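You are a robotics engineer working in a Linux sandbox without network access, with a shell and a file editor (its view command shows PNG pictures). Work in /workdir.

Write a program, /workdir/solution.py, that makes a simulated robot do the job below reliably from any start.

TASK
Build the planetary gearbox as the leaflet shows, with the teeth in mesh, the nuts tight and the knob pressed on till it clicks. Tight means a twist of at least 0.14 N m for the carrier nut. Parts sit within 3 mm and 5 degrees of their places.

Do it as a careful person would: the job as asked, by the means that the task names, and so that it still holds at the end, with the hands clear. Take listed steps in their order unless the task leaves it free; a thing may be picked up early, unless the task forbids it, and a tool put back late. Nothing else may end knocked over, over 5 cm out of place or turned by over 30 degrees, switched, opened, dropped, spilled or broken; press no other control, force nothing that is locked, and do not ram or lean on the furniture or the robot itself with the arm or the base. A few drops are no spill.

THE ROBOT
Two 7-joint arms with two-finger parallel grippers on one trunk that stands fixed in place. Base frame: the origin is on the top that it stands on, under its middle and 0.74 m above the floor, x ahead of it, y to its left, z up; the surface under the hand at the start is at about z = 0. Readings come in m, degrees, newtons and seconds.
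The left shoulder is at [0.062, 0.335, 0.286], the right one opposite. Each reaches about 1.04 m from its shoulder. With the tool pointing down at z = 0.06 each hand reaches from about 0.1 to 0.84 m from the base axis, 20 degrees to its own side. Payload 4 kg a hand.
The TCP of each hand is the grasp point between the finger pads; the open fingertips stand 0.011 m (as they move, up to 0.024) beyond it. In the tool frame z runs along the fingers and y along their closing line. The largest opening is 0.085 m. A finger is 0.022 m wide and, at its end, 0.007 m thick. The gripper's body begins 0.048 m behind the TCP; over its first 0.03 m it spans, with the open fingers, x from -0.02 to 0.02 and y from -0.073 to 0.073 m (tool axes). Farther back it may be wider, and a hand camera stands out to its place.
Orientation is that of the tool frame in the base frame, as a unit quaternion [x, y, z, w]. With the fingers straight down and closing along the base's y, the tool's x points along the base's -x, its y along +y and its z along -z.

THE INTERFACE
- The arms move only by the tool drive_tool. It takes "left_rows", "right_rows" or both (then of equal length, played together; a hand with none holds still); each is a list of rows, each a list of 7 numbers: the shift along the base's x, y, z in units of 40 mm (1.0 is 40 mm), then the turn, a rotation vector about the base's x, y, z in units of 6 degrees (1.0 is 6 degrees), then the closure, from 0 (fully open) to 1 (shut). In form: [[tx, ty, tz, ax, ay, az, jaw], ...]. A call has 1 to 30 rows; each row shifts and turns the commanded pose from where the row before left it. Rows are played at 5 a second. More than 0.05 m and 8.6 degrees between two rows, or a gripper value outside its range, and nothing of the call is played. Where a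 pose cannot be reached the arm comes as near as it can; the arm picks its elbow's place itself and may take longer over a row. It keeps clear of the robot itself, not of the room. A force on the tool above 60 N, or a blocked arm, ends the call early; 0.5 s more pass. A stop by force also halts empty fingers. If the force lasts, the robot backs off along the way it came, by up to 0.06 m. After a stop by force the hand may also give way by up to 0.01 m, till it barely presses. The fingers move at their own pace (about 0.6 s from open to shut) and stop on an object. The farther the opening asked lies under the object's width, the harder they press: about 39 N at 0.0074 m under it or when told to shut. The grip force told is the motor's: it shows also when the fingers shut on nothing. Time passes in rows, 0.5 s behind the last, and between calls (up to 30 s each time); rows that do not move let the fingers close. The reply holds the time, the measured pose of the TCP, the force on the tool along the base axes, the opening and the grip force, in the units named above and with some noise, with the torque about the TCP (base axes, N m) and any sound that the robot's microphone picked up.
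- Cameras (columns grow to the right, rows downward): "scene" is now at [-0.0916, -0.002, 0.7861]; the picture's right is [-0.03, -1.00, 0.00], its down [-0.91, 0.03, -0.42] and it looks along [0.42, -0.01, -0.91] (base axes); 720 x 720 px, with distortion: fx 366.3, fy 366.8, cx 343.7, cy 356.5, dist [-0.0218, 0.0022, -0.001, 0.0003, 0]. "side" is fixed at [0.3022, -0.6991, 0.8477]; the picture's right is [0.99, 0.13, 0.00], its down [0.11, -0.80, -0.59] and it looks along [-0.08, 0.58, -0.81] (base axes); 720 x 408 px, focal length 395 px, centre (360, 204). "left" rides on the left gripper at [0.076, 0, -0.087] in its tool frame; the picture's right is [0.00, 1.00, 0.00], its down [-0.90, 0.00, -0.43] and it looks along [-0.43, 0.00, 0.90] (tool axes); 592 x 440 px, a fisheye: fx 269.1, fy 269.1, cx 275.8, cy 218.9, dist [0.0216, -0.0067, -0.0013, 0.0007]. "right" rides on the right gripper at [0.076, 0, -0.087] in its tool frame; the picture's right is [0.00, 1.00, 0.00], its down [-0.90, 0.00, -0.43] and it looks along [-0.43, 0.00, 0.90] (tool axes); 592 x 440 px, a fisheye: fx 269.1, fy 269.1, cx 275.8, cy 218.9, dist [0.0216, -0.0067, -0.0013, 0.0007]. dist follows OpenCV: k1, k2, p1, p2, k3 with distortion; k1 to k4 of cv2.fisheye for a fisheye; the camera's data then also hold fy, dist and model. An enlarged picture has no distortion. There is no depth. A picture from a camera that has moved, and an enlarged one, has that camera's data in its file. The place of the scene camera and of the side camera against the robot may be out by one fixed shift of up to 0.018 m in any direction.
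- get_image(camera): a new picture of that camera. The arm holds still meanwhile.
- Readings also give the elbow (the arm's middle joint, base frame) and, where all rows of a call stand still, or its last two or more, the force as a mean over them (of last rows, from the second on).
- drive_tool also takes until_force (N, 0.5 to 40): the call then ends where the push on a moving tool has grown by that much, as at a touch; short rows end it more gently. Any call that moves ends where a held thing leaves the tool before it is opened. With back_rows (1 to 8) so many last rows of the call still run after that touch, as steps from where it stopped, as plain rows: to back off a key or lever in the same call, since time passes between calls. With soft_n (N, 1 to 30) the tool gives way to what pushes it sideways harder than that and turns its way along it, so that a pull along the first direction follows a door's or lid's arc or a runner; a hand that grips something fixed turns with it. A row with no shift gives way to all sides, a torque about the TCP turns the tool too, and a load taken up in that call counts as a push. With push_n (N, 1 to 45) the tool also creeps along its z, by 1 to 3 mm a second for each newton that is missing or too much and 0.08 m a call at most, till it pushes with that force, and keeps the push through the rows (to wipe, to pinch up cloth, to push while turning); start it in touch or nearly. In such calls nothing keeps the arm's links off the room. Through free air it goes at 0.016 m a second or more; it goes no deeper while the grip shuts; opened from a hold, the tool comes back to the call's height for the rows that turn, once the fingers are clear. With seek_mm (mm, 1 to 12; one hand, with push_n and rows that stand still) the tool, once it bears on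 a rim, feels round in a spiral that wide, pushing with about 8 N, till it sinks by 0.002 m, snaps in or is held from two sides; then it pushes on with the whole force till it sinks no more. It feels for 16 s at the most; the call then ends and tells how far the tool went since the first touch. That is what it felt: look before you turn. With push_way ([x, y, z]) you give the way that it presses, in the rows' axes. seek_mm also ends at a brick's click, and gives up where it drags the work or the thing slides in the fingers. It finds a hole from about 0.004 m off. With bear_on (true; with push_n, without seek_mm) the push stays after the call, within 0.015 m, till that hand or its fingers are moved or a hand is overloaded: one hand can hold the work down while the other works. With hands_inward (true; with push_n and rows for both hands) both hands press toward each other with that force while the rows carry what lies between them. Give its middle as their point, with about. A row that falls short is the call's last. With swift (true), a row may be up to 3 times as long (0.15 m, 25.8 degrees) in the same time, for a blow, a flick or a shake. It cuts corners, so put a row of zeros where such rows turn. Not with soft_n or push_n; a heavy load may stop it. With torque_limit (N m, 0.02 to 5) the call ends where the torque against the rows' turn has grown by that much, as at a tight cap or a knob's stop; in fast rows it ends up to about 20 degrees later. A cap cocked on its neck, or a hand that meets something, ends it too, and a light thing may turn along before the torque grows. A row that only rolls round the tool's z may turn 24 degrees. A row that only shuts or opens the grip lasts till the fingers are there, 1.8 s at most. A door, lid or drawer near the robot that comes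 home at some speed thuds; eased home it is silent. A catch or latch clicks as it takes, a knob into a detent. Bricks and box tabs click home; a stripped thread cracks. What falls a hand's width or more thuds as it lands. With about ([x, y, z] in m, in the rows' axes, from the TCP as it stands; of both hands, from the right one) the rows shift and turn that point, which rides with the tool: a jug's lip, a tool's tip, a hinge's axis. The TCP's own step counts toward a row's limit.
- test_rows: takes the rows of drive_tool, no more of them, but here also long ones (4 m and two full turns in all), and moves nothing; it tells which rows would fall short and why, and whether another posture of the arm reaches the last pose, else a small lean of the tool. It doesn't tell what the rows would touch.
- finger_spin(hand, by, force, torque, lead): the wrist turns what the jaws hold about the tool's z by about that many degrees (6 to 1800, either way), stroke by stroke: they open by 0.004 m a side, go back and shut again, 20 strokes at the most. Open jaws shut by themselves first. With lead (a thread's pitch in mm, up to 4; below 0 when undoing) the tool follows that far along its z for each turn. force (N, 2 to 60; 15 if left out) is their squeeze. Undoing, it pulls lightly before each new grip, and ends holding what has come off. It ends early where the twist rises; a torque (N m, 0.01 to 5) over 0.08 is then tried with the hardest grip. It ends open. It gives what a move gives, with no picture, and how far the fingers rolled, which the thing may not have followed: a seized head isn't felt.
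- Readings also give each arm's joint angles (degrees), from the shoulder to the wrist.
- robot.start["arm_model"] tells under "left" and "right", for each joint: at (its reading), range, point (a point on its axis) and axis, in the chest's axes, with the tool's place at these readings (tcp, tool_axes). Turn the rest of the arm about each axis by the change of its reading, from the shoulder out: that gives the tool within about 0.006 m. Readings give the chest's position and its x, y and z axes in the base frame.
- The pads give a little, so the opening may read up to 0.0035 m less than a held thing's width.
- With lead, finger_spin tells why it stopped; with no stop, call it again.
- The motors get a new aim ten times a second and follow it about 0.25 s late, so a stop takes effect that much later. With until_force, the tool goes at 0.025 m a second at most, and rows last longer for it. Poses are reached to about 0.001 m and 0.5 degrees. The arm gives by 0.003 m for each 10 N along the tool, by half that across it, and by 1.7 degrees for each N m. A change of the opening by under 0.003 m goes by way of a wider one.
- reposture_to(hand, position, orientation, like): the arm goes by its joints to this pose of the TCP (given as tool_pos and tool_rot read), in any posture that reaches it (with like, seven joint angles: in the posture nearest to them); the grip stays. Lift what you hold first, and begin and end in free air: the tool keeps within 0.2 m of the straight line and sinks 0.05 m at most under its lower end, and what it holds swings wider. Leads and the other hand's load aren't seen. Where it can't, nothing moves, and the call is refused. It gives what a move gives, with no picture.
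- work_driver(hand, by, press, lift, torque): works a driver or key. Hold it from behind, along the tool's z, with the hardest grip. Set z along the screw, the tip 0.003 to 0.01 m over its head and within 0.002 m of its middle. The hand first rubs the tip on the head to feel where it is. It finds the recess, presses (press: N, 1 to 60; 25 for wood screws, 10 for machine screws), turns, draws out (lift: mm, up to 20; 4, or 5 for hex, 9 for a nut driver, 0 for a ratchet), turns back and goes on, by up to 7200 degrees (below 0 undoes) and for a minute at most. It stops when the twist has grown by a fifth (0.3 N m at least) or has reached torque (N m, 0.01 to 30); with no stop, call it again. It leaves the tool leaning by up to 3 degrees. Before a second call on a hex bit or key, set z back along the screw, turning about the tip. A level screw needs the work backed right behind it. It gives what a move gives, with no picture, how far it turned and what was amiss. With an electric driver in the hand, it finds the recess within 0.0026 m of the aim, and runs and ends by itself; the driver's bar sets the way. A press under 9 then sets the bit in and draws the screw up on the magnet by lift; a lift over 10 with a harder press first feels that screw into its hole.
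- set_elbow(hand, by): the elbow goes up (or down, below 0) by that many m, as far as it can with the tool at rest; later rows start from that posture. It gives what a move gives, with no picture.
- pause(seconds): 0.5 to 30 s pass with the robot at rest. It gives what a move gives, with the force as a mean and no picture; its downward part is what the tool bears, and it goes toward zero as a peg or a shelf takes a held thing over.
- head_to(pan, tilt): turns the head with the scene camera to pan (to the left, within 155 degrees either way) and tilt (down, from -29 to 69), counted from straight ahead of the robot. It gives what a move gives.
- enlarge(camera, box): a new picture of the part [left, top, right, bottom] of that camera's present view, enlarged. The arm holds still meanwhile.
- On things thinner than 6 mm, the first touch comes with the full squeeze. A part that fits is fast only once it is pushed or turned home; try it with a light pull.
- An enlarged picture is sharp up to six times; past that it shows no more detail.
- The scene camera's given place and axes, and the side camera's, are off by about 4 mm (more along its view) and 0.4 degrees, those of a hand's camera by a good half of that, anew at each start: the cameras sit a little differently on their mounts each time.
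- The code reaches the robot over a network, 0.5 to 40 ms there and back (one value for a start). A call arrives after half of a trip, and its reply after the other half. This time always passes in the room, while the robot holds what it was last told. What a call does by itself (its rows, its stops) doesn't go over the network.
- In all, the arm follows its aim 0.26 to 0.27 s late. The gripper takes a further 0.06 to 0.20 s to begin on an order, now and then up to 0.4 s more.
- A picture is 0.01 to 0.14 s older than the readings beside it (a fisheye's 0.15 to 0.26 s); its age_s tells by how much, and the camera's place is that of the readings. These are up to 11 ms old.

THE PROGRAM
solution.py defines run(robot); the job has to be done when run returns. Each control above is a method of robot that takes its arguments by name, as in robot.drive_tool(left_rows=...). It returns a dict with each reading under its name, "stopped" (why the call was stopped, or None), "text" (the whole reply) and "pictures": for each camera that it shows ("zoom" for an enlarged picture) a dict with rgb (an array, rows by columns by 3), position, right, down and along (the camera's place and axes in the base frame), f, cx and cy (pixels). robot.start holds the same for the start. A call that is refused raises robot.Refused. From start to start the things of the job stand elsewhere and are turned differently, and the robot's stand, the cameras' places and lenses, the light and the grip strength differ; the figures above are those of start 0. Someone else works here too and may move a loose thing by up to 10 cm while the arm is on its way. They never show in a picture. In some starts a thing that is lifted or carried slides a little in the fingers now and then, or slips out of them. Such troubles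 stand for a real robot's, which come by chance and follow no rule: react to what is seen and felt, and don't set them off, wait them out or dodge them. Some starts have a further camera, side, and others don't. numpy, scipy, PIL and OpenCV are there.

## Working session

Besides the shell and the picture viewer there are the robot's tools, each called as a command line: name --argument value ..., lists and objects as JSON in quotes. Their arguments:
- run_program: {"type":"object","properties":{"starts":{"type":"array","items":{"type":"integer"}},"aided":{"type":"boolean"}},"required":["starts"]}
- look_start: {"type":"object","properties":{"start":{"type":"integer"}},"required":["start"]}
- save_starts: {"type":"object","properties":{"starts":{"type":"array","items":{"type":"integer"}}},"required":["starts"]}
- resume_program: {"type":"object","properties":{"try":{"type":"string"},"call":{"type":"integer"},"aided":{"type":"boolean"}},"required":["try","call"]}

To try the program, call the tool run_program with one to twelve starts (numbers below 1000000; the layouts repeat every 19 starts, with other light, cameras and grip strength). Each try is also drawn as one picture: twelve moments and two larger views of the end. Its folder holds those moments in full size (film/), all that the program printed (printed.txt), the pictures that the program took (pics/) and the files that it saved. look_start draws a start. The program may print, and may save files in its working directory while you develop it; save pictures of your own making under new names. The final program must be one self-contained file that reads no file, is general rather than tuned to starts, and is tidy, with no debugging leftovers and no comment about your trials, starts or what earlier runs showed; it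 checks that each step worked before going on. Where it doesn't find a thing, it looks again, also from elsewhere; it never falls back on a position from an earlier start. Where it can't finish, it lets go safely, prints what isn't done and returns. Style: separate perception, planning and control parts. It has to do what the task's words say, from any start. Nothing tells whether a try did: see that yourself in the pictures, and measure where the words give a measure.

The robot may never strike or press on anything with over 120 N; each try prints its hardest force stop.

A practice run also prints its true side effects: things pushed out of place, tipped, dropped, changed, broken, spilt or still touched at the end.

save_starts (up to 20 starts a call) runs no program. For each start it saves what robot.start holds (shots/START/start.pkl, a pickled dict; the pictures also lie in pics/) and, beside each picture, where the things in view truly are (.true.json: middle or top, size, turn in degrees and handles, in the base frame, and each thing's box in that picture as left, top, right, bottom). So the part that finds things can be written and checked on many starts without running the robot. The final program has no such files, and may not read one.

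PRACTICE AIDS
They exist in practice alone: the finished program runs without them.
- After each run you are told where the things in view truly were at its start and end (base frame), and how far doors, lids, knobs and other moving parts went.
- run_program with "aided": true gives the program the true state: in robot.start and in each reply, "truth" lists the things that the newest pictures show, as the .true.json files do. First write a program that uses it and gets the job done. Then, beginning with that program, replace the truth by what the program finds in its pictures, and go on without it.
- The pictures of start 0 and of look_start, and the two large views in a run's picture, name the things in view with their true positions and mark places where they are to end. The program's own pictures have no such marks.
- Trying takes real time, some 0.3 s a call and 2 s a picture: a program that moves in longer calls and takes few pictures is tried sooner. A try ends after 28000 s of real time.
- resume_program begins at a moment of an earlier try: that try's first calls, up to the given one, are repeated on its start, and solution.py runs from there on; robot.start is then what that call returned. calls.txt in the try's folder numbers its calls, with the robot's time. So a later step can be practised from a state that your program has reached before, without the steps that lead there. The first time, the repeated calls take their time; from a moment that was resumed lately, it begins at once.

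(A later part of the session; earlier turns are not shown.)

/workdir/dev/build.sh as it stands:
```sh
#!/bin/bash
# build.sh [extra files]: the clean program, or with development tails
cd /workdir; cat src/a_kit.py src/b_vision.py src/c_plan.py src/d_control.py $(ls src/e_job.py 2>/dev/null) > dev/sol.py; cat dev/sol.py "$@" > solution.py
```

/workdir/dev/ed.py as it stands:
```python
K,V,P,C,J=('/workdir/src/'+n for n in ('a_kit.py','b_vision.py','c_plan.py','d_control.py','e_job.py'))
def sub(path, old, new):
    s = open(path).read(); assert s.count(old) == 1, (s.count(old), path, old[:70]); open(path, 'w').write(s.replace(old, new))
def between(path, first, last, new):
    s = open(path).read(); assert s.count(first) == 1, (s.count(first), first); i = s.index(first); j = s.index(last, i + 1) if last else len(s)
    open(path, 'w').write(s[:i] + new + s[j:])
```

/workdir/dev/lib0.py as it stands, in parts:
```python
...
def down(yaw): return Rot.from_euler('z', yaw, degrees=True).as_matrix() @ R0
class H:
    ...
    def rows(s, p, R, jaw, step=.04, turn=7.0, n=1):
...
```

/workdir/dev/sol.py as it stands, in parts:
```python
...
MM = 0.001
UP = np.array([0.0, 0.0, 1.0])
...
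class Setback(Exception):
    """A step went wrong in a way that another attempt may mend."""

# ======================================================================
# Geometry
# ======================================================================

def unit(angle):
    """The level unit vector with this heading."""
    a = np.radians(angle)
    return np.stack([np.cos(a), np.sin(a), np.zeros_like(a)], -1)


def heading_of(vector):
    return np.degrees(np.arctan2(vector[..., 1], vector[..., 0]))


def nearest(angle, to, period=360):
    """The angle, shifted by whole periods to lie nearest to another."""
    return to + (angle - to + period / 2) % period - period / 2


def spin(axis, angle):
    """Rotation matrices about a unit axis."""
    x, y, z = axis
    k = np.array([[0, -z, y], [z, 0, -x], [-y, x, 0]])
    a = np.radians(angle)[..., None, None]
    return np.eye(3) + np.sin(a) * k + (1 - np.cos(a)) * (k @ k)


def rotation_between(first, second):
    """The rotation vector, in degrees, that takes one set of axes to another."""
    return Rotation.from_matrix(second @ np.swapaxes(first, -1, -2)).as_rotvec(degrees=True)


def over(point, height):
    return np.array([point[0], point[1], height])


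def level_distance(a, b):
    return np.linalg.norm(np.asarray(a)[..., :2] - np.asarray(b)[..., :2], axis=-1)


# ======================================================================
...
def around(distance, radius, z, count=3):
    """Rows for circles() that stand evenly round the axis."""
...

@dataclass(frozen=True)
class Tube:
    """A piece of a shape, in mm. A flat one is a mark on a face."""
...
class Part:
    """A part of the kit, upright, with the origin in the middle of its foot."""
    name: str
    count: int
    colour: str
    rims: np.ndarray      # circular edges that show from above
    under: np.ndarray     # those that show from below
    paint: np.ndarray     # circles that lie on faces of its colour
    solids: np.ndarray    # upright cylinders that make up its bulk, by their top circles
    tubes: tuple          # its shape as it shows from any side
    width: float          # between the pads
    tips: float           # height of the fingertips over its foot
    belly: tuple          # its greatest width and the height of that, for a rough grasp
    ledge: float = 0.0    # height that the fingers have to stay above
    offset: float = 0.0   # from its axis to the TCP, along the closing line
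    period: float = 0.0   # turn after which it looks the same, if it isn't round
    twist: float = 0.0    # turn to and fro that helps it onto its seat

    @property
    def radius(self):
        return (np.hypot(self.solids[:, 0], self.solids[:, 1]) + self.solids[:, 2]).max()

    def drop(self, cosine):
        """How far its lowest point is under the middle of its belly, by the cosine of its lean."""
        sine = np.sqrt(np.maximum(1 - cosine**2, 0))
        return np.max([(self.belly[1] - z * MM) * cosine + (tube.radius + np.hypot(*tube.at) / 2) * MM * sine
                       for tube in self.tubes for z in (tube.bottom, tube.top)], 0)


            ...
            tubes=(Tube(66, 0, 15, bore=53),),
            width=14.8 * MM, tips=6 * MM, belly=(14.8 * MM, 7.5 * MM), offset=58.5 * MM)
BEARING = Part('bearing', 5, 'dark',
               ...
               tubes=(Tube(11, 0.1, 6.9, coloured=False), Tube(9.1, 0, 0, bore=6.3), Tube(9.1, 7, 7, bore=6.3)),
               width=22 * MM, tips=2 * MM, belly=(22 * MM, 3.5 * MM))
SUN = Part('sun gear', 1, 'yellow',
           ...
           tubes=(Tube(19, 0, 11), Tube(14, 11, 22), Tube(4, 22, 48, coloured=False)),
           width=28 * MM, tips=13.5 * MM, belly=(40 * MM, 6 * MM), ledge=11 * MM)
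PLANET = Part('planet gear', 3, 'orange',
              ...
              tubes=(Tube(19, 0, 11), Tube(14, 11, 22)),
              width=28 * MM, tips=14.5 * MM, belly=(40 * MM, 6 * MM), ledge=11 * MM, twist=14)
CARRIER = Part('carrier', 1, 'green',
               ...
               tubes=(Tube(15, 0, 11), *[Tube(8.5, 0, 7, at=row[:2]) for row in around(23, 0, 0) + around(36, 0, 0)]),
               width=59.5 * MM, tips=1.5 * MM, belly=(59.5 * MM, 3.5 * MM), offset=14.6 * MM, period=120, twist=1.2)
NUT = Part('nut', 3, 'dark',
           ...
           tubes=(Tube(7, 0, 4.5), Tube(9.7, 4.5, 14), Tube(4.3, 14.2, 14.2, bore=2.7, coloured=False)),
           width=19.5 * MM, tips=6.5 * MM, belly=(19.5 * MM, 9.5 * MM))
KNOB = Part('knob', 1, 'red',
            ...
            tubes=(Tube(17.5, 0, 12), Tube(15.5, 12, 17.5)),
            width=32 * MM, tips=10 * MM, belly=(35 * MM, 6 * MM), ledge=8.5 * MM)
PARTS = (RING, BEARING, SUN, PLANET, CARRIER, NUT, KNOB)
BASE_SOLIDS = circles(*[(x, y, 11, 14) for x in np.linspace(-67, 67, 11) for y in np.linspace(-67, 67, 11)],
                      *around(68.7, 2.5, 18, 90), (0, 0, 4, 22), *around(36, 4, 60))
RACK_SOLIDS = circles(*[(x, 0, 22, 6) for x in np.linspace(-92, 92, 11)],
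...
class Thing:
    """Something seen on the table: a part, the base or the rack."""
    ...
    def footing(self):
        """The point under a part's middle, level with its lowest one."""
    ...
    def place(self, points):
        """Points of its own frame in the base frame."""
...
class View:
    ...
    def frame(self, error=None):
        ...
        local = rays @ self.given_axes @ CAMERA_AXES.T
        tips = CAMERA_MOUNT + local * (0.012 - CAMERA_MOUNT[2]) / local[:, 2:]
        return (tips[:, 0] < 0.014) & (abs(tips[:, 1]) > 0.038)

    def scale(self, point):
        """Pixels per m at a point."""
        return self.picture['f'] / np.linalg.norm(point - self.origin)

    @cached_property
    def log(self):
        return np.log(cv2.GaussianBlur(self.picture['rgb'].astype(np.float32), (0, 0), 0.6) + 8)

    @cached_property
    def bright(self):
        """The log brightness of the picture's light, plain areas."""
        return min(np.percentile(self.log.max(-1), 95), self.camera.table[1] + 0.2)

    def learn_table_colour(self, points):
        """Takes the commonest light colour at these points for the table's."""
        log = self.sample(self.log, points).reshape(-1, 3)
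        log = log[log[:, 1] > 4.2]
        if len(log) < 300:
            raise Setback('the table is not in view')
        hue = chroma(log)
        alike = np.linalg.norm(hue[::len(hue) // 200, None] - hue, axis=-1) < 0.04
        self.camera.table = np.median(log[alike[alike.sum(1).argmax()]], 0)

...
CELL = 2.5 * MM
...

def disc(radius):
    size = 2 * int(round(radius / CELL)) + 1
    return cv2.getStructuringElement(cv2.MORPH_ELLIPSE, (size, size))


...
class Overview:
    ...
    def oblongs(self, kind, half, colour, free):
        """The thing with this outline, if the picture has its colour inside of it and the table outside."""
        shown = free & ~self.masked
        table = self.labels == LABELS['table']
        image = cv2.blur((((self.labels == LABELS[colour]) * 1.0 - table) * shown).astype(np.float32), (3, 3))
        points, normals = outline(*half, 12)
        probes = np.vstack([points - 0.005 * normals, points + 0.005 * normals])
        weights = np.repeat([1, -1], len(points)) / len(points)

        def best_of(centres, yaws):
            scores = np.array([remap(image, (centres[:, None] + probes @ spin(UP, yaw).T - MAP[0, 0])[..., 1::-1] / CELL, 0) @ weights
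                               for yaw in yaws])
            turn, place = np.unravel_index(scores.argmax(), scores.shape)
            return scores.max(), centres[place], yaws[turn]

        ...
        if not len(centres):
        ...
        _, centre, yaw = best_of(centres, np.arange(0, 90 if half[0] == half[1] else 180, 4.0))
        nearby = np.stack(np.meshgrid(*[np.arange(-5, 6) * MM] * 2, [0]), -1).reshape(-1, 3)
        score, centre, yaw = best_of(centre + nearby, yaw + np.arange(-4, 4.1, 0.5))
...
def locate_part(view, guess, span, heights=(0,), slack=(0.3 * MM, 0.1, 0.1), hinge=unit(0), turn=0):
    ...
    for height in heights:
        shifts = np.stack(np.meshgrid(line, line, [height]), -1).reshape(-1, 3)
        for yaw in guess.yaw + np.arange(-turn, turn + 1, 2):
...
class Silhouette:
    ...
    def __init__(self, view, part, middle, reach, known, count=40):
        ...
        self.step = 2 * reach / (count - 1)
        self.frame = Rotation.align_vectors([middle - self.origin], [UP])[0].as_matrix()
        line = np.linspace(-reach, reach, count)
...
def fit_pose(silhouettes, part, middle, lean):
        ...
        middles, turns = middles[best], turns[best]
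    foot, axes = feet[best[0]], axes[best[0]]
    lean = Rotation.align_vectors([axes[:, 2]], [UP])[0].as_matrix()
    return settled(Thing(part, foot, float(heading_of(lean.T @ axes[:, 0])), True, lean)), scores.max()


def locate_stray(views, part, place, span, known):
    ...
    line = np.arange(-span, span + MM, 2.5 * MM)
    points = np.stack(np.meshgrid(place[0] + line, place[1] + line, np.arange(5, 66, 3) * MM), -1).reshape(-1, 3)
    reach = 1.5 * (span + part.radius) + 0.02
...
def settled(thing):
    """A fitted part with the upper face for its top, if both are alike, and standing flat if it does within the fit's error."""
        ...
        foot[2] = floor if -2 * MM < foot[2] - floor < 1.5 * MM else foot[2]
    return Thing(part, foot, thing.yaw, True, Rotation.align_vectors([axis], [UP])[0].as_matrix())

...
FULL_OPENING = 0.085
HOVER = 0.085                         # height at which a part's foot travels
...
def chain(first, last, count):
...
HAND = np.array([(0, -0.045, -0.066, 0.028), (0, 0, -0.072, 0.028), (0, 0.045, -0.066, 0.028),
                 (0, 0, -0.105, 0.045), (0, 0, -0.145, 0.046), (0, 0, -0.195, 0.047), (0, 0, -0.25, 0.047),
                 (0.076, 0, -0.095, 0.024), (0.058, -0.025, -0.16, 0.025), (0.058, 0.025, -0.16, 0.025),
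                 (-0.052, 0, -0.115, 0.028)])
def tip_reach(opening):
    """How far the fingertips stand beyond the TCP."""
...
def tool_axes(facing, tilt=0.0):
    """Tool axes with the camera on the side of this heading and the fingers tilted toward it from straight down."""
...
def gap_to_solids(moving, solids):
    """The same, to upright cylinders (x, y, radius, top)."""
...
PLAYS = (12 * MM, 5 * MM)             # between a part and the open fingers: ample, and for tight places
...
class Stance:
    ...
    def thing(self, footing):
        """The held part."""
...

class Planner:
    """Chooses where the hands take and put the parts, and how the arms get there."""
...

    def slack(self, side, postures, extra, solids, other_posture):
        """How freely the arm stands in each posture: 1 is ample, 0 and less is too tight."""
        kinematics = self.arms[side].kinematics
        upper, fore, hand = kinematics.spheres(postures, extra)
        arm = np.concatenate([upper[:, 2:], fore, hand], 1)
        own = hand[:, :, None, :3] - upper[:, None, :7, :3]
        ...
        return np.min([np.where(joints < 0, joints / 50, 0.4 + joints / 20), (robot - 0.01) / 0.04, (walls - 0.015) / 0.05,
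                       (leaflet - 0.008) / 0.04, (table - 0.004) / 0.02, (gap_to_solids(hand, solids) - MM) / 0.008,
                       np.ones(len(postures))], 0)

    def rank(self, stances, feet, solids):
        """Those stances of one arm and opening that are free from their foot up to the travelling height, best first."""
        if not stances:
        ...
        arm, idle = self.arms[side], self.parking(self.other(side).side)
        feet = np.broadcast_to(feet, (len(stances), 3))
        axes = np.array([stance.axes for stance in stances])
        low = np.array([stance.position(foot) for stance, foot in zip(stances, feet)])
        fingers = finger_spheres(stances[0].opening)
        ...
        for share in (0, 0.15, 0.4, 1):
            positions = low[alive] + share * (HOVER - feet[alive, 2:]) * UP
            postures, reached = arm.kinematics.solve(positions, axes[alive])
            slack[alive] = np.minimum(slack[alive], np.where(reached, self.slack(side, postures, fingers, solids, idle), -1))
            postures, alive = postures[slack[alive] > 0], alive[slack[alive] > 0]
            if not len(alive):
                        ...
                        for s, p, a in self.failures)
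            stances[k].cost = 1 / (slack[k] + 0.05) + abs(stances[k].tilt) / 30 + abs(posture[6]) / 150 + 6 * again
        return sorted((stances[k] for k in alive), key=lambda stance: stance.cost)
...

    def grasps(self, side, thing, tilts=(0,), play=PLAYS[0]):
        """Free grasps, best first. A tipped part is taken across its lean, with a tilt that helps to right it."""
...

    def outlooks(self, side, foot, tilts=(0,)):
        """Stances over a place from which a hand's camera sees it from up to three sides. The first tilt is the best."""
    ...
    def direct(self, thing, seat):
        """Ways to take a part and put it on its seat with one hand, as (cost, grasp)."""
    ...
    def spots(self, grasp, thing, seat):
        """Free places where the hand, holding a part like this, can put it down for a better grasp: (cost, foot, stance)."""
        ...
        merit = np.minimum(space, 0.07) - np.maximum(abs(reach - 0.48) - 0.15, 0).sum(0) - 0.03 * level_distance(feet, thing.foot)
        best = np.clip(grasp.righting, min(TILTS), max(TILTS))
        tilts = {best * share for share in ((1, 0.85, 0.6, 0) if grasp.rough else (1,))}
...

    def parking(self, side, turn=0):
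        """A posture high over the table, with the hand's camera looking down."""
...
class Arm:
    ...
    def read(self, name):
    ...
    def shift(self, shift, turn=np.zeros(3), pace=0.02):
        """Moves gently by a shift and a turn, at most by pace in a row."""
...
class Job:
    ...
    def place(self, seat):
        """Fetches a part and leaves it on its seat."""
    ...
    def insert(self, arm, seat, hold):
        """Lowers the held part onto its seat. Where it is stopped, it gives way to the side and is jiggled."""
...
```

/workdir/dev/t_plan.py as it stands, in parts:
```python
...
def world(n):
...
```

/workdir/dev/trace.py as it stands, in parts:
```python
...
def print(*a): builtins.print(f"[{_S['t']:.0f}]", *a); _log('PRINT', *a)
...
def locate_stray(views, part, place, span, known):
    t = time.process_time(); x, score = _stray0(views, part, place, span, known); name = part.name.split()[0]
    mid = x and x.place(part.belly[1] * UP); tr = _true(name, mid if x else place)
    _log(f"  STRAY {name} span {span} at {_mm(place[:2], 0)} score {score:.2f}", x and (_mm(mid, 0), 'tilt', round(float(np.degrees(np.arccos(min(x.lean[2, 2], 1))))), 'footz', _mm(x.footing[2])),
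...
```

View /workdir/pics/s.png

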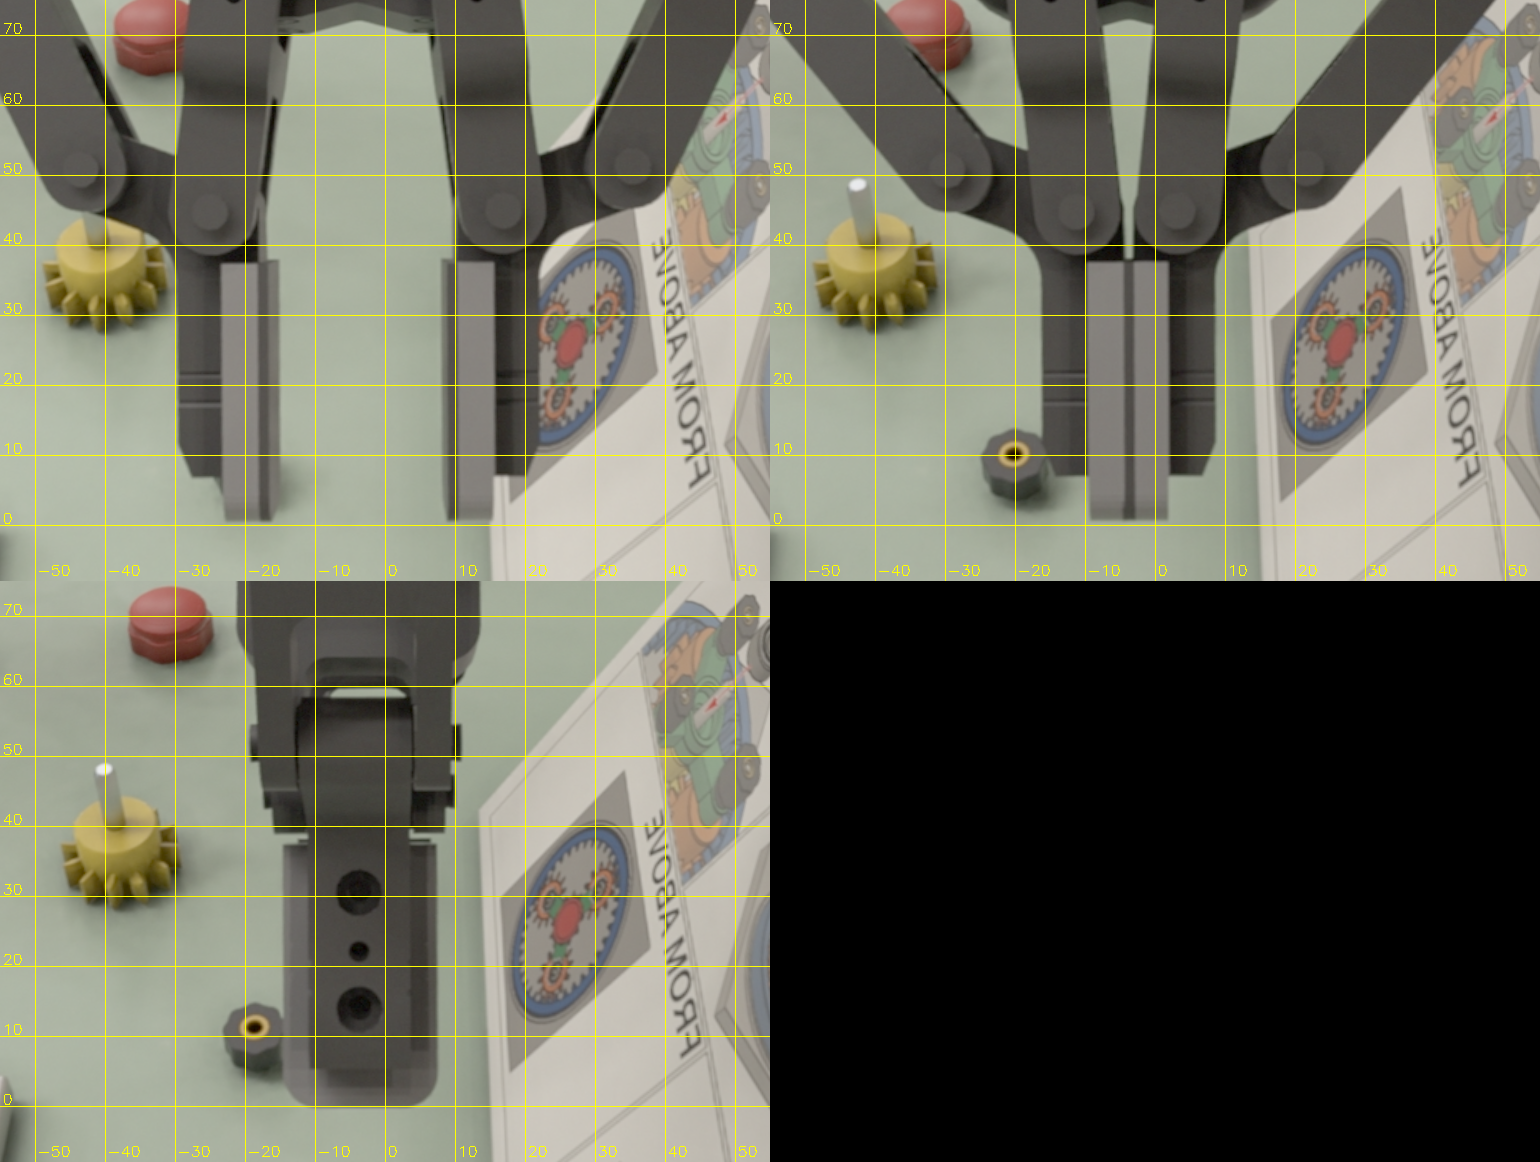

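```bash
cd /workdir
cat > /tmp/e3.py <<'EOF'
exec(open('/workdir/dev/ed.py').read())
sub(K, '''def rotation_between(first, second):''', '''def leaning(axis):
    """The least rotation that takes the upright to a unit axis."""
    return spin(unit(heading_of(axis) + 90), np.degrees(np.arccos(np.clip(axis[2], -1, 1))))


def rotation_between(first, second):''')
sub(K, '''def over(point, height):''', '''def lattice(*lines):
    """All combinations of these coordinates, as rows."""
    return np.stack(np.meshgrid(*lines, indexing='ij'), -1).reshape(-1, len(lines))


def over(point, height):''')
sub(K, '''@dataclass(frozen=True)
class Tube:''', '''def across(width, *heights, headings=range(0, 360, 10), at=(0, 0)):
    """Handles (point, closing line, width) with level closing lines, from mm."""
    return [(*np.append(at[:2], z) * MM, *unit(heading), width * MM) for z in heights for heading in headings]


def at_spokes(count, distance, width, heights, lines):
    """Such handles evenly round the axis, with closing lines at these angles to the spokes."""
    return [handle for spoke in np.arange(count) * 360 / count
            for handle in across(width, *heights, headings=spoke + np.array(lines), at=distance * unit(spoke))]


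def by_faces(height, radius):
    """Handles that close along the axis."""
    return [(*over(radius * unit(angle), height / 2) * MM, *sign * UP, height * MM) for angle in range(0, 360, 45) for sign in (1, -1)]


@dataclass(frozen=True)
class Tube:''')
sub(K, '''    width: float          # between the pads
    tips: float           # height of the fingertips over its foot
    belly: tuple          # its greatest width and the height of that, for a rough grasp
    ledge: float = 0.0    # height that the fingers have to stay above
    offset''', '''    middle: float         # height of its bulk's middle
    handles: list         # all ways to get hold of it
    width: float          # between the pads, in the grasp that can seat it
    tips: float           # height of the fingertips over its foot
    offset''')
sub(K, '''    twist: float = 0.0    # turn to and fro that helps it onto its seat
''', '''    twist: float = 0.0    # turn to and fro that helps it onto its seat
    side: float = 90.0    # the lean at which it rests on its side
''')
sub(K, '''    def drop(self, cosine):
        """How far its lowest point is under the middle of its belly, by the cosine of its lean."""''', '''    @cached_property
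    def bulk(self):
        """Points that fill it."""
        line = np.arange(-70, 70.1)
        points = lattice(line, line, np.arange(49.0))
        inside = [(abs(level_distance(points, tube.at) - (tube.radius + tube.bore) / 2) <= (tube.radius - tube.bore) / 2)
                  & (abs(points[:, 2] - (tube.top + tube.bottom) / 2) < (tube.top - tube.bottom) / 2 + 0.4) for tube in self.tubes]
        return points[np.any(inside, 0)] * MM

    def drop(self, cosine):
        """How far its lowest point is under its middle, by the cosine of its lean."""''')
sub(K, "width=14.8 * MM, tips=6 * MM, belly=(14.8 * MM, 7.5 * MM), offset=58.5 * MM)",
       "middle=7.5 * MM, handles=at_spokes(36, 58.5, 14.8, [9], (0, 180)),\n            width=14.8 * MM, tips=6 * MM, offset=58.5 * MM)")
sub(K, "width=22 * MM, tips=2 * MM, belly=(22 * MM, 3.5 * MM))",
       "middle=3.5 * MM, handles=across(22, 4.5, 6) + by_faces(7, 5),\n               width=22 * MM, tips=2 * MM)")
sub(K, "width=28 * MM, tips=13.5 * MM, belly=(40 * MM, 6 * MM), ledge=11 * MM)",
       "middle=6 * MM, handles=across(40, 6) + across(28, 18) + across(8, 38),\n           width=28 * MM, tips=13.5 * MM, side=115)")
sub(K, "width=28 * MM, tips=14.5 * MM, belly=(40 * MM, 6 * MM), ledge=11 * MM, twist=14)",
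       "middle=6 * MM, handles=across(40, 6) + across(28, 17, 19.5) + by_faces(22, 7),\n              width=28 * MM, tips=14.5 * MM, twist=14, side=115)")
sub(K, "width=59.5 * MM, tips=1.5 * MM, belly=(59.5 * MM, 3.5 * MM), offset=14.6 * MM, period=120, twist=1.2)",
       "middle=3.5 * MM, handles=at_spokes(3, 14.6, 59.5, [4.5], (0, 180)) + at_spokes(3, 35, 16.6, [4.5], (-105, -90, -75, 75, 90, 105)),\n               width=59.5 * MM, tips=1.5 * MM, offset=14.6 * MM, period=120, twist=1.2)")
sub(K, "width=19.5 * MM, tips=6.5 * MM, belly=(19.5 * MM, 9.5 * MM))",
       "middle=9.5 * MM, handles=across(19.5, 7, 11.5) + by_faces(14, 3),\n           width=19.5 * MM, tips=6.5 * MM)")
sub(K, "width=32 * MM, tips=10 * MM, belly=(35 * MM, 6 * MM), ledge=8.5 * MM)",
       "middle=6 * MM, handles=across(35, 6) + across(32, 13) + by_faces(18, 8),\n            width=32 * MM, tips=10 * MM)")
sub(K, "(0, 0, 4, 22), *around(36, 4, 60))", "(0, 0, 4, 22), *around(36, 4, 39), *around(36, 2.6, 60))")
for path in (K, V):
    s = open(path).read().replace('.belly[1]', '.middle'); open(path, 'w').write(s)
sub(K, '''    @property
    def axes(self):
        return self.lean @ spin(UP, np.float64(self.yaw))
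''', '''    @classmethod
    def posed(cls, part, foot, axes):
        lean = leaning(axes[:, 2])
        return cls(part, foot, float(heading_of(lean.T @ axes[:, 0])), True, lean)

    @property
    def axes(self):
        return self.lean @ spin(UP, np.float64(self.yaw))
''')
sub(V, '''    foot, axes = feet[best[0]], axes[best[0]]
    lean = Rotation.align_vectors([axes[:, 2]], [UP])[0].as_matrix()
    return settled(Thing(part, foot, float(heading_of(lean.T @ axes[:, 0])), True, lean)), scores.max()
''', '''    return settled(Thing.posed(part, feet[best[0]], axes[best[0]])), scores.max()
''')
sub(V, "return Thing(part, foot, thing.yaw, True, Rotation.align_vectors([axis], [UP])[0].as_matrix())", "return Thing(part, foot, thing.yaw, True, leaning(axis))")
sub(V, "self.frame = Rotation.align_vectors([middle - self.origin], [UP])[0].as_matrix()", "self.frame = leaning((middle - self.origin) / self.distance)")
sub(V, "np.stack(np.meshgrid(place[0] + line, place[1] + line, np.arange(5, 66, 3) * MM), -1).reshape(-1, 3)", "lattice(place[0] + line, place[1] + line, np.arange(5, 66, 3) * MM)")
sub(V, "np.stack(np.meshgrid(line, line, [height]), -1).reshape(-1, 3)", "lattice(line, line, [height])")
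sub(V, "np.stack(np.meshgrid(*[np.arange(-5, 6) * MM] * 2, [0]), -1).reshape(-1, 3)", "lattice(range(-5, 6), range(-5, 6), [0]) * MM")
sub('/workdir/dev/trace.py', 'part.belly[1]', 'part.middle')
EOF
python /tmp/e3.py; grep -n "belly\|ledge" src/*.py dev/*.py | cut -c1-160
```

```text
src/c_plan.py:181:    grip: np.ndarray = None   # the middle of the part's belly in the tool frame
src/c_plan.py:193:                tips = max(self.part.tips, self.part.ledge + 1.3 * MM + corner)
src/c_plan.py:198:        """Whether the part is held by its belly, only to be put down again."""
src/c_plan.py:203:        return self.part.belly[0] if self.rough else self.part.width
dev/sol.py:112:    belly: tuple          # its greatest width and the height of that, for a rough grasp
dev/sol.py:113:    ledge: float = 0.0    # height that the fingers have to stay above
dev/sol.py:123:        """How far its lowest point is under the middle of its belly, by the cosine of its lean."""
dev/sol.py:125:        return np.max([(self.belly[1] - z * MM) * cosine + (tube.radius + np.hypot(*tube.at) / 2) * MM * sine
dev/sol.py:135:            width=14.8 * MM, tips=6 * MM, belly=(14.8 * MM, 7.5 * MM), offset=58.5 * MM)
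dev/sol.py:142:               width=22 * MM, tips=2 * MM, belly=(22 * MM, 3.5 * MM))
dev/sol.py:149:           width=28 * MM, tips=13.5 * MM, belly=(40 * MM, 6 * MM), ledge=11 * MM)
dev/sol.py:156:              width=28 * MM, tips=14.5 * MM, belly=(40 * MM, 6 * MM), ledge=11 * MM, twist=14)
dev/sol.py:163:               width=59.5 * MM, tips=1.5 * MM, belly=(59.5 * MM, 3.5 * MM), offset=14.6 * MM, period=120, twist=1.2)
dev/sol.py:170:           width=19.5 * MM, tips=6.5 * MM, belly=(19.5 * MM, 9.5 * MM))
dev/sol.py:177:            width=32 * MM, tips=10 * MM, belly=(35 * MM, 6 * MM), ledge=8.5 * MM)
dev/sol.py:249:        return self.place(self.kind.belly[1] * UP) - self.kind.drop(self.lean[2, 2]) * UP if self.tipped else self.foot
dev/sol.py:867:        feet = middles - part.belly[1] * axes[:, :, 2]
dev/sol.py:898:    middle, axis = thing.place(part.belly[1] * UP), thing.lean[:, 2]
dev/sol.py:901:    foot = middle - part.belly[1] * axis
dev/sol.py:1157:    grip: np.ndarray = None   # the middle of the part's belly in the tool frame
dev/sol.py:1169:                tips = max(self.part.tips, self.part.ledge + 1.3 * MM + corner)
dev/sol.py:1174:        """Whether the part is held by its belly, only to be put down again."""
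dev/sol.py:1179:        return self.part.belly[0] if self.rough else self.part.width
```

```bash
cd /workdir && cat > /tmp/e4.py <<'EOF'
exec(open('/workdir/dev/ed.py').read())
sub(K, '''    def drop(self, cosine):''', '''    def unrest(self, cosine):
        """How bad it is to let go of it at a lean: it should fall upright, or else be laid on its side."""
        lean = np.degrees(np.arccos(np.clip(cosine if len(self.under) else abs(cosine), -1, 1)))
        return np.where(lean < 45, lean / 10, 10 + abs(lean - self.side) / 6)

    def drop(self, cosine):''')
between(C, '''# ======================================================================
# Planning: stances and routes''', "class Planner:", '''# ======================================================================
# Planning: the fingers in tight places
# ======================================================================

TILTS = np.array([0, 10, -10, 20, -20, 30, -30, 40, -40, 47, 55])
MARGINS = np.array([0.8, 1.3, 2, 3, 4]) * MM

# A finger's pieces by their two ends, in mm: height over the tip, half width, and span outward from the pad's face.
FINGER = (((0, 11, 0, 7), (37.5, 11, 0, 7)), ((6.5, 7.3, 12, 12), (48, 7.3, 30, 30)),
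          ((39, 14, 0, 13), (45, 14.5, 0, 31)), ((50, 15, 0, 33), (60, 17, 0, 40)))


@cache
def finger_points(opening):
    """Points on both fingers, in the tool frame."""
    def spread(first, last):
        return np.linspace(first, last, 1 + int(np.ceil((last - first) / 4.5)))

    points = np.vstack([lattice(spread(-half, half), spread(near, far), [up]) for first, last in FINGER
                        for up, half, near, far in chain(first, last, len(spread(first[0], last[0])))]) * MM
    points = points * [1, 1, -1] + [0, opening / 2, tip_reach(opening)]
    return np.vstack([points, points * [1, -1, 1]])


class Relief:
    """The heights of some solids and points round a place. What is above it can come straight down."""
    STEP, REACH = 0.4 * MM, 0.14

    def __init__(self, middle, solids, points=np.zeros((0, 3))):
        self.corner = middle[:2] - self.REACH
        heights = np.zeros((int(2 * self.REACH / self.STEP),) * 2, np.float32)
        for x, y, radius, top in solids[solids[:, 3].argsort()]:
            cv2.circle(heights, self.cells(np.array([x, y])).tolist(), round(radius / self.STEP), top, -1)
        np.maximum.at(heights, tuple(self.cells(points).T[::-1]), points[:, 2])
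        self.grown = [cv2.dilate(heights, disc(margin, self.STEP)) + min(margin, 1.2 * MM) for margin in MARGINS]

    def cells(self, points):
        return np.round((points[..., :2] - self.corner) / self.STEP).astype(int)

    def margins(self, opening, positions, axes):
        """For each pose of the tool, the widest of the margins that its fingers keep, or 0."""
        fingers, kept, alive = finger_points(opening), np.zeros(len(positions)), np.arange(len(positions))
        trials = [(0, self.grown[0], fingers[::11])] + [(*pair, fingers) for pair in zip(MARGINS, self.grown)]
        for margin, heights, points in trials:
            points = positions[alive, None] + points @ axes[alive].transpose(0, 2, 1)
            columns, rows = np.clip(self.cells(points), 0, len(heights) - 1).T
            alive = alive[(points[..., 2] > heights[rows, columns].T).all(1)]
            kept[alive] = margin
        return kept


def poses_on(points, lines, width, depths):
    """Poses of the tool whose pads meet at these points and close along these lines, and how weak their grips are."""
    index, tilts, aside, depth = lattice(range(len(points)), TILTS, (-7 * MM, 0, 7 * MM), depths).T
    index = index.astype(int)
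    facings = heading_of(lines[index]) + 90
    axes = tool_axes(facings, tilts)
    positions = points[index] - axes[..., 0] * aside[:, None] - axes[..., 2] * (tip_reach(width) - depth)[:, None]
    return facings, tilts, positions, axes, 100 * abs(aside) + 0.004 / (depth + MM) + 6 * abs(lines[index, 2])


# ======================================================================
# Planning: stances and routes
# ======================================================================

@dataclass
class Stance:
    """A pose of the hand in which it holds a part."""
    side: str
    part: Part
    facing: float
    tilt: float = 0.0
    sign: int = 1             # the part's axis lies on the tool's -y side (1) or on its +y side (-1)
    width: float = None       # between the pads
    play: float = 12 * MM     # between the part and the open fingers
    grip: tuple = None        # the part's foot and axes in the tool frame
    rough: bool = False       # it is held in some way that can't seat it
    drag: np.ndarray = None   # it isn't held, but dragged so far by the fingertips
    risk: float = 0.0
    cost: float = 0.0

    def __post_init__(self):
        if not self.rough:
            self.width = self.part.width
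            self.grip = (np.array([0, -self.sign * self.part.offset, tip_reach(self.width) + self.part.tips]),
                         tool_axes(90 * self.sign).T)

    @property
    def opening(self):
        return min(self.width + self.play, FULL_OPENING)

    @property
    def axes(self):
        return tool_axes(self.facing, self.tilt)

    @cached_property
    def hold(self):
        """The part's footing in the tool frame."""
        foot, axes = (self.axes @ pose for pose in self.grip)
        return Thing(self.part, foot, lean=axes).footing @ self.axes

    def position(self, footing):
        return footing - self.axes @ self.hold

    def thing(self, footing):
        """The held part."""
        thing = Thing.posed(self.part, self.position(footing) + self.axes @ self.grip[0], self.axes @ self.grip[1])
        thing.unsure = thing.tipped
        return thing

    def load(self):
        """Spheres that stand for the part, in the tool frame."""
        solids = self.thing(np.zeros(3)).solids()[::1 + len(self.part.solids) // 15]
        return np.column_stack([self.hold + solids[:, :3] @ self.axes, solids[:, 2]])


def parting_risks(part, axis):
    """For a part's axis in the tool frame, how bad it is to put it down with each of the tilts."""
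    return part.unrest(axis @ tool_axes(0, TILTS)[:, 2].T)


''')
sub(V, '''def disc(radius):
    size = 2 * int(round(radius / CELL)) + 1''', '''def disc(radius, step=CELL):
    size = 2 * int(round(radius / step)) + 1''')
sub(C, "def slack(self, side, postures, extra, solids, other_posture):", "def slack(self, side, postures, extra, solids, other_posture, checked=None):")
sub(C, '''"""How freely the arm stands in each posture: 1 is ample, 0 and less is too tight."""''',
       '''"""How freely the arm stands in each posture: 1 is ample, 0 and less is too tight.

        checked is how many of the hand's spheres have to keep off the solids, if not all.
        """''')
sub(C, "(gap_to_solids(hand, solids) - MM) / 0.008", "(gap_to_solids(hand[:, :checked], solids) - MM) / 0.008")
sub(C, "def rank(self, stances, feet, solids):", "def rank(self, stances, foot, solids, checked=None):")
sub(C, '''"""Those stances of one arm and opening that are free from their foot up to the travelling height, best first."""''',
       '''"""Those stances of one arm that are free from a foot up to the travelling height, best first."""''')
sub(C, "        feet = np.broadcast_to(feet, (len(stances), 3))\n", "")
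sub(C, "[stance.position(foot) for stance, foot in zip(stances, feet)]", "[stance.position(foot) for stance in stances]")
sub(C, "(HOVER - feet[alive, 2:]) * UP", "(HOVER - foot[2]) * UP")
sub(C, "            slack[alive] = np.minimum(slack[alive], np.where(reached, self.slack(side, postures, fingers, solids, idle), -1))\n",
       "            slack[alive] = np.minimum(slack[alive], np.where(reached, self.slack(side, postures, fingers, solids, idle, checked), -1))\n")
sub(C, "stances[k].cost = 1 / (slack[k] + 0.05)", "stances[k].cost = stances[k].risk + 1 / (slack[k] + 0.05)")
between(C, "    def grasps(self, side, thing, tilts=(0,), play=PLAYS[0]):", "    def outlooks(", '''    def grasps(self, side, thing):
        """Free grasps that can seat an upright part, best first."""
        part = thing.kind
        lines = thing.yaw + np.arange(0, 360, part.period) if part.period else np.arange(0, 360, 15)
        stances = [Stance(side, part, line + 90 * sign, 0, sign) for line in lines for sign in ((1, -1) if part.offset else (1,))]
        return self.rank(stances, thing.foot, self.scene.solids(but=thing))

    def reachable(self, thing, poses, drag=None):
        """Rough stances of both arms, best first, from poses given as (risk, facing, tilt, position, width, play)."""
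        best = {(round(pose[1] % 360 / 10), pose[2]): pose for pose in sorted(poses, key=lambda pose: -pose[0])}
        found = []
        for side in self.arms:
            stances = []
            for risk, facing, tilt, position, width, play in best.values():
                axes = tool_axes(facing, tilt)
                grip = (thing.foot - position) @ axes, axes.T @ thing.axes
                stances.append(Stance(side, thing.kind, facing, tilt, 1, width, play, grip, True, drag, risk))
            found += self.rank(stances, thing.footing, self.scene.solids(but=thing), len(HAND))
        return sorted(found, key=lambda stance: stance.cost)

    def rough_grasps(self, thing):
        """Grasps of any kind, best first. They are better the nearer to upright the part can be put down from them."""
        part, solids, handles = thing.kind, self.scene.solids(but=thing), np.array(thing.kind.handles)
        others, everything = Relief(thing.footing, solids), Relief(thing.footing, solids, thing.place(part.bulk))
        points, lines, poses = thing.place(handles[:, :3]), handles[:, 3:6] @ thing.axes.T, []
        for width in np.unique(handles[:, 6]):
            usable = (handles[:, 6] == width) & (abs(lines[:, 2]) < 0.28)
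            facings, tilts, positions, axes, risks = poses_on(points[usable], lines[usable], width, (2.5 * MM, 5 * MM, 9 * MM))
            risks += (parting_risks(part, thing.axes[:, 2] @ axes) + abs(TILTS) / 30).min(-1)
            free = np.flatnonzero(everything.margins(width + 4 * MM, positions, axes))
            shut = others.margins(width, positions[free], axes[free])
            for play in (4 * MM, 7 * MM, 12 * MM):
                margins = np.minimum(shut, everything.margins(width + play, positions[free], axes[free]))
                poses += [(risks[k] + 6 * MM / margin, facings[k], tilts[k], positions[k], width, play)
                          for k, margin in zip(free, margins) if margin]
        return self.reachable(thing, poses)

    def nudges(self, thing):
        """Stances in which the shut fingertips bear on a part, to drag it to where it has more room."""
        solids, bulk = self.scene.solids(but=thing), thing.place(thing.kind.bulk)
        top = bulk[bulk[:, 2] > bulk[:, 2].max() - 0.5 * MM].mean(0)
        walls = solids[solids[:, 3] > thing.footing[2] + 3 * MM]
        length, heading = lattice(np.arange(8, 33, 3) * MM, np.arange(0, 360, 15)).T
        drags = length[:, None] * unit(heading)
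        paths = chain(np.zeros(3), drags, 9)
        room = (level_distance((thing.footing + paths)[..., None, :], walls) - walls[:, 2]).min(-1, initial=0.06)
        passable = room.min(1) > min(room[0, 0], thing.kind.radius) - 1.5 * MM
        lines = unit(np.arange(0, 360, 10))
        facings, tilts, positions, axes, risks = poses_on(np.tile(top, (len(lines), 1)), lines, 0, [0])
        for k in sorted(np.flatnonzero(passable), key=lambda k: 0.05 * length[k] - room[k, -1])[:40:4]:
            swept = np.vstack([solids - [*shift[:2], 0, 0] for shift in paths[k]])
            margins = Relief(top, swept).margins(0, positions, axes) * (abs(tilts) <= 20)
            poses = [(risks[n] + abs(tilts[n]) / 10 + 6 * MM / margins[n], facings[n], tilts[n], positions[n], 0, 0)
                     for n in np.flatnonzero(margins)]
            if stances := self.reachable(thing, poses, drags[k]):
                return stances
        return []

''')
between(C, "        best = np.clip(grasp.righting", "    def parking(", '''        risks = dict(zip(TILTS, parting_risks(part, grasp.grip[1][:, 2])))
        tilts = {0, *sorted(TILTS, key=risks.get)[:4]} if grasp.rough else {0}
        found = []
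        for foot in feet[space > 0.02][np.argsort(-merit[space > 0.02])][:24:3]:
            stances = [replace(grasp, facing=facing, tilt=tilt, risk=risks[tilt]) for facing in range(0, 360, 20) for tilt in tilts]
            for stance in self.rank(stances, foot, solids)[:1]:
                onward = self.direct(Thing(part, foot, stance.thing(foot).yaw, True), seat) if seat else [(0, None)]
                if onward:
                    found.append((stance.cost + min(cost for cost, _ in onward), foot, stance))
            if len(found) == 3:
                break
        return sorted(found, key=lambda spot: spot[0])

    def fetch(self, things, seat):
        """The best of these parts to fetch for a seat, and the stance to begin with."""
        ways = [(cost, thing, grasp) for thing in things if not thing.tipped for cost, grasp in self.direct(thing, seat)]
        if min([way[0] for way in ways], default=99) > 9:
            grasps = [(grasp.cost + 4, thing, grasp) for thing in things for grasp in self.rough_grasps(thing)[:4]]
            ways += islice((way for way in sorted(grasps, key=lambda way: way[0]) if self.spots(way[2], way[1], seat)), 1)
        ways = ways or [(stance.cost, thing, stance) for thing in things for stance in self.nudges(thing)]
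        if not ways:
            raise Setback(f'neither hand can get at the {seat.part.name}')
        return min(ways, key=lambda way: way[0])[1:]

    def refit(self, grasp, thing):
        """The like of a grasp, for a part that has just been measured."""
        if not grasp.rough and not thing.kind.period:
            options = self.rank([grasp], thing.foot, self.scene.solids(but=thing))
        else:
            options = self.rough_grasps(thing) if grasp.rough else self.grasps(grasp.side, thing)
        options = [stance for stance in options if (stance.side, stance.sign, stance.opening) == (grasp.side, grasp.sign, grasp.opening)
                   and np.linalg.norm(rotation_between(stance.axes, grasp.axes)) < 20]
        if not options:
            raise Setback(f'the {thing.kind.name} needs another grasp')
        return options[0]

''')
EOF
python /tmp/e4.py; dev/build.sh; cat > dev/t_rough.py <<'EOF'
import sys, time; sys.path.insert(0, '/workdir/dev')
from t_plan import *
def mkthing(t):
    kinds = {p.name: p for p in PARTS}; return t and Thing(kinds.get(t[0], t[0]), t[1].copy(), t[2], True, t[3])
def desc(s): return f"{s.side[0]} f{s.facing % 360:.0f} t{s.tilt:.0f} w{s.width * 1000:.0f}+{s.play * 1000:.0f} risk{s.risk:.1f} c{s.cost:.1f}" + (f" drag{np.round(s.drag[:2] * 1000)}" if s.drag is not None else '')
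def case(f):
    d = pickle.load(open(f, 'rb')); n = int(f.split('start')[1].split('/')[0]) % 19
    sc, arms, pl = world(n); known = [mkthing(k) for k in d['known']]
    sc.base = next(k for k in known if k.kind == 'base'); sc.loose = [k for k in known if isinstance(k.kind, Part)]
    thing = mkthing(d['found']); sc.loose.append(thing); return sc, pl, thing
if __name__ == '__main__':
    for f in sys.argv[1:]:
        sc, pl, thing = case(f); t = time.time(); g = pl.rough_grasps(thing); t1 = time.time(); nd = pl.nudges(thing)
        print(f[8:], 'lean', round(float(np.degrees(np.arccos(thing.lean[2, 2])))), len(g), [desc(s) for s in g[:2]], f'{t1 - t:.1f}s', 'NUDGE', [desc(s) for s in nd[:1]], f'{time.time() - t1:.1f}s')
EOF
head -12 dev/t_survey.py | cut -c1-150; cd dev; python t_rough.py $(for s in 114 121 119 127 130 126; do ls ../runs/028_start$s/stray_*.pkl | tail -1; done) $(ls ../runs/028_start118/stray_*planet.pkl | head -1) $(ls ../runs/028_start120/stray_*.pkl | sed -n 5p) 2>&1 | cut -c1-300
```

```text
import sys, pickle, json, glob, time; sys.path.insert(0,'/workdir/dev')
from sol import *
NAMES={'gearbox base':'base','ring gear':RING,'ball bearing':BEARING,'sun gear':SUN,'planet gear':PLANET,'planet carrier':CARRIER,'carrier nut':NUT,'d
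def nm(k): return k if isinstance(k,str) else k.name
def truth_of(n):
    T={}
    for f in glob.glob(f'/workdir/shots/{n}/pics/*.true.json'):
        for t in json.load(open(f))['things']: T[(t['name'],tuple(np.round(t['centre'],3)))]=t
    return list(T.values())
def report(things, T):
    s=''
    for t in things:
Traceback (most recent call last):
  File "/workdir/dev/t_rough.py", line 13, in <module>
    sc, pl, thing = case(f); t = time.time(); g = pl.rough_grasps(thing); t1 = time.time(); nd = pl.nudges(thing)
                                                  ^^^^^^^^^^^^^^^
AttributeError: 'Planner' object has no attribute 'rough_grasps'Traceback (most recent call last):
  File "/tmp/e4.py", line 8, in <module>
    between(C, '''# ======================================================================
    ~~~~~~~^^^^^^^^^^^^^^^^^^^^^^^^^^^^^^^^^^^^^^^^^^^^^^^^^^^^^^^^^^^^^^^^^^^^^^^^^^^^^^^
    # Planning: stances and routes''', "class Planner:", '''# ======================================================================
    ^^^^^^^^^^^^^^^^^^^^^^^^^^^^^^^^^^^^^^^^^^^^^^^^^^^^^^^^^^^^^^^^^^^^^^^^^^^^^^^^^^^^^^^^^^^^^^^^^^^^^^^^^^^^^^^^^^^^^^^^^^^^^^^^
    ...<119 lines>...
    
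    
    ''')
    ^^^^
  File "<string>", line 5, in between
AssertionError: (0, '# ======================================================================\n# Planning: stances and routes')
```

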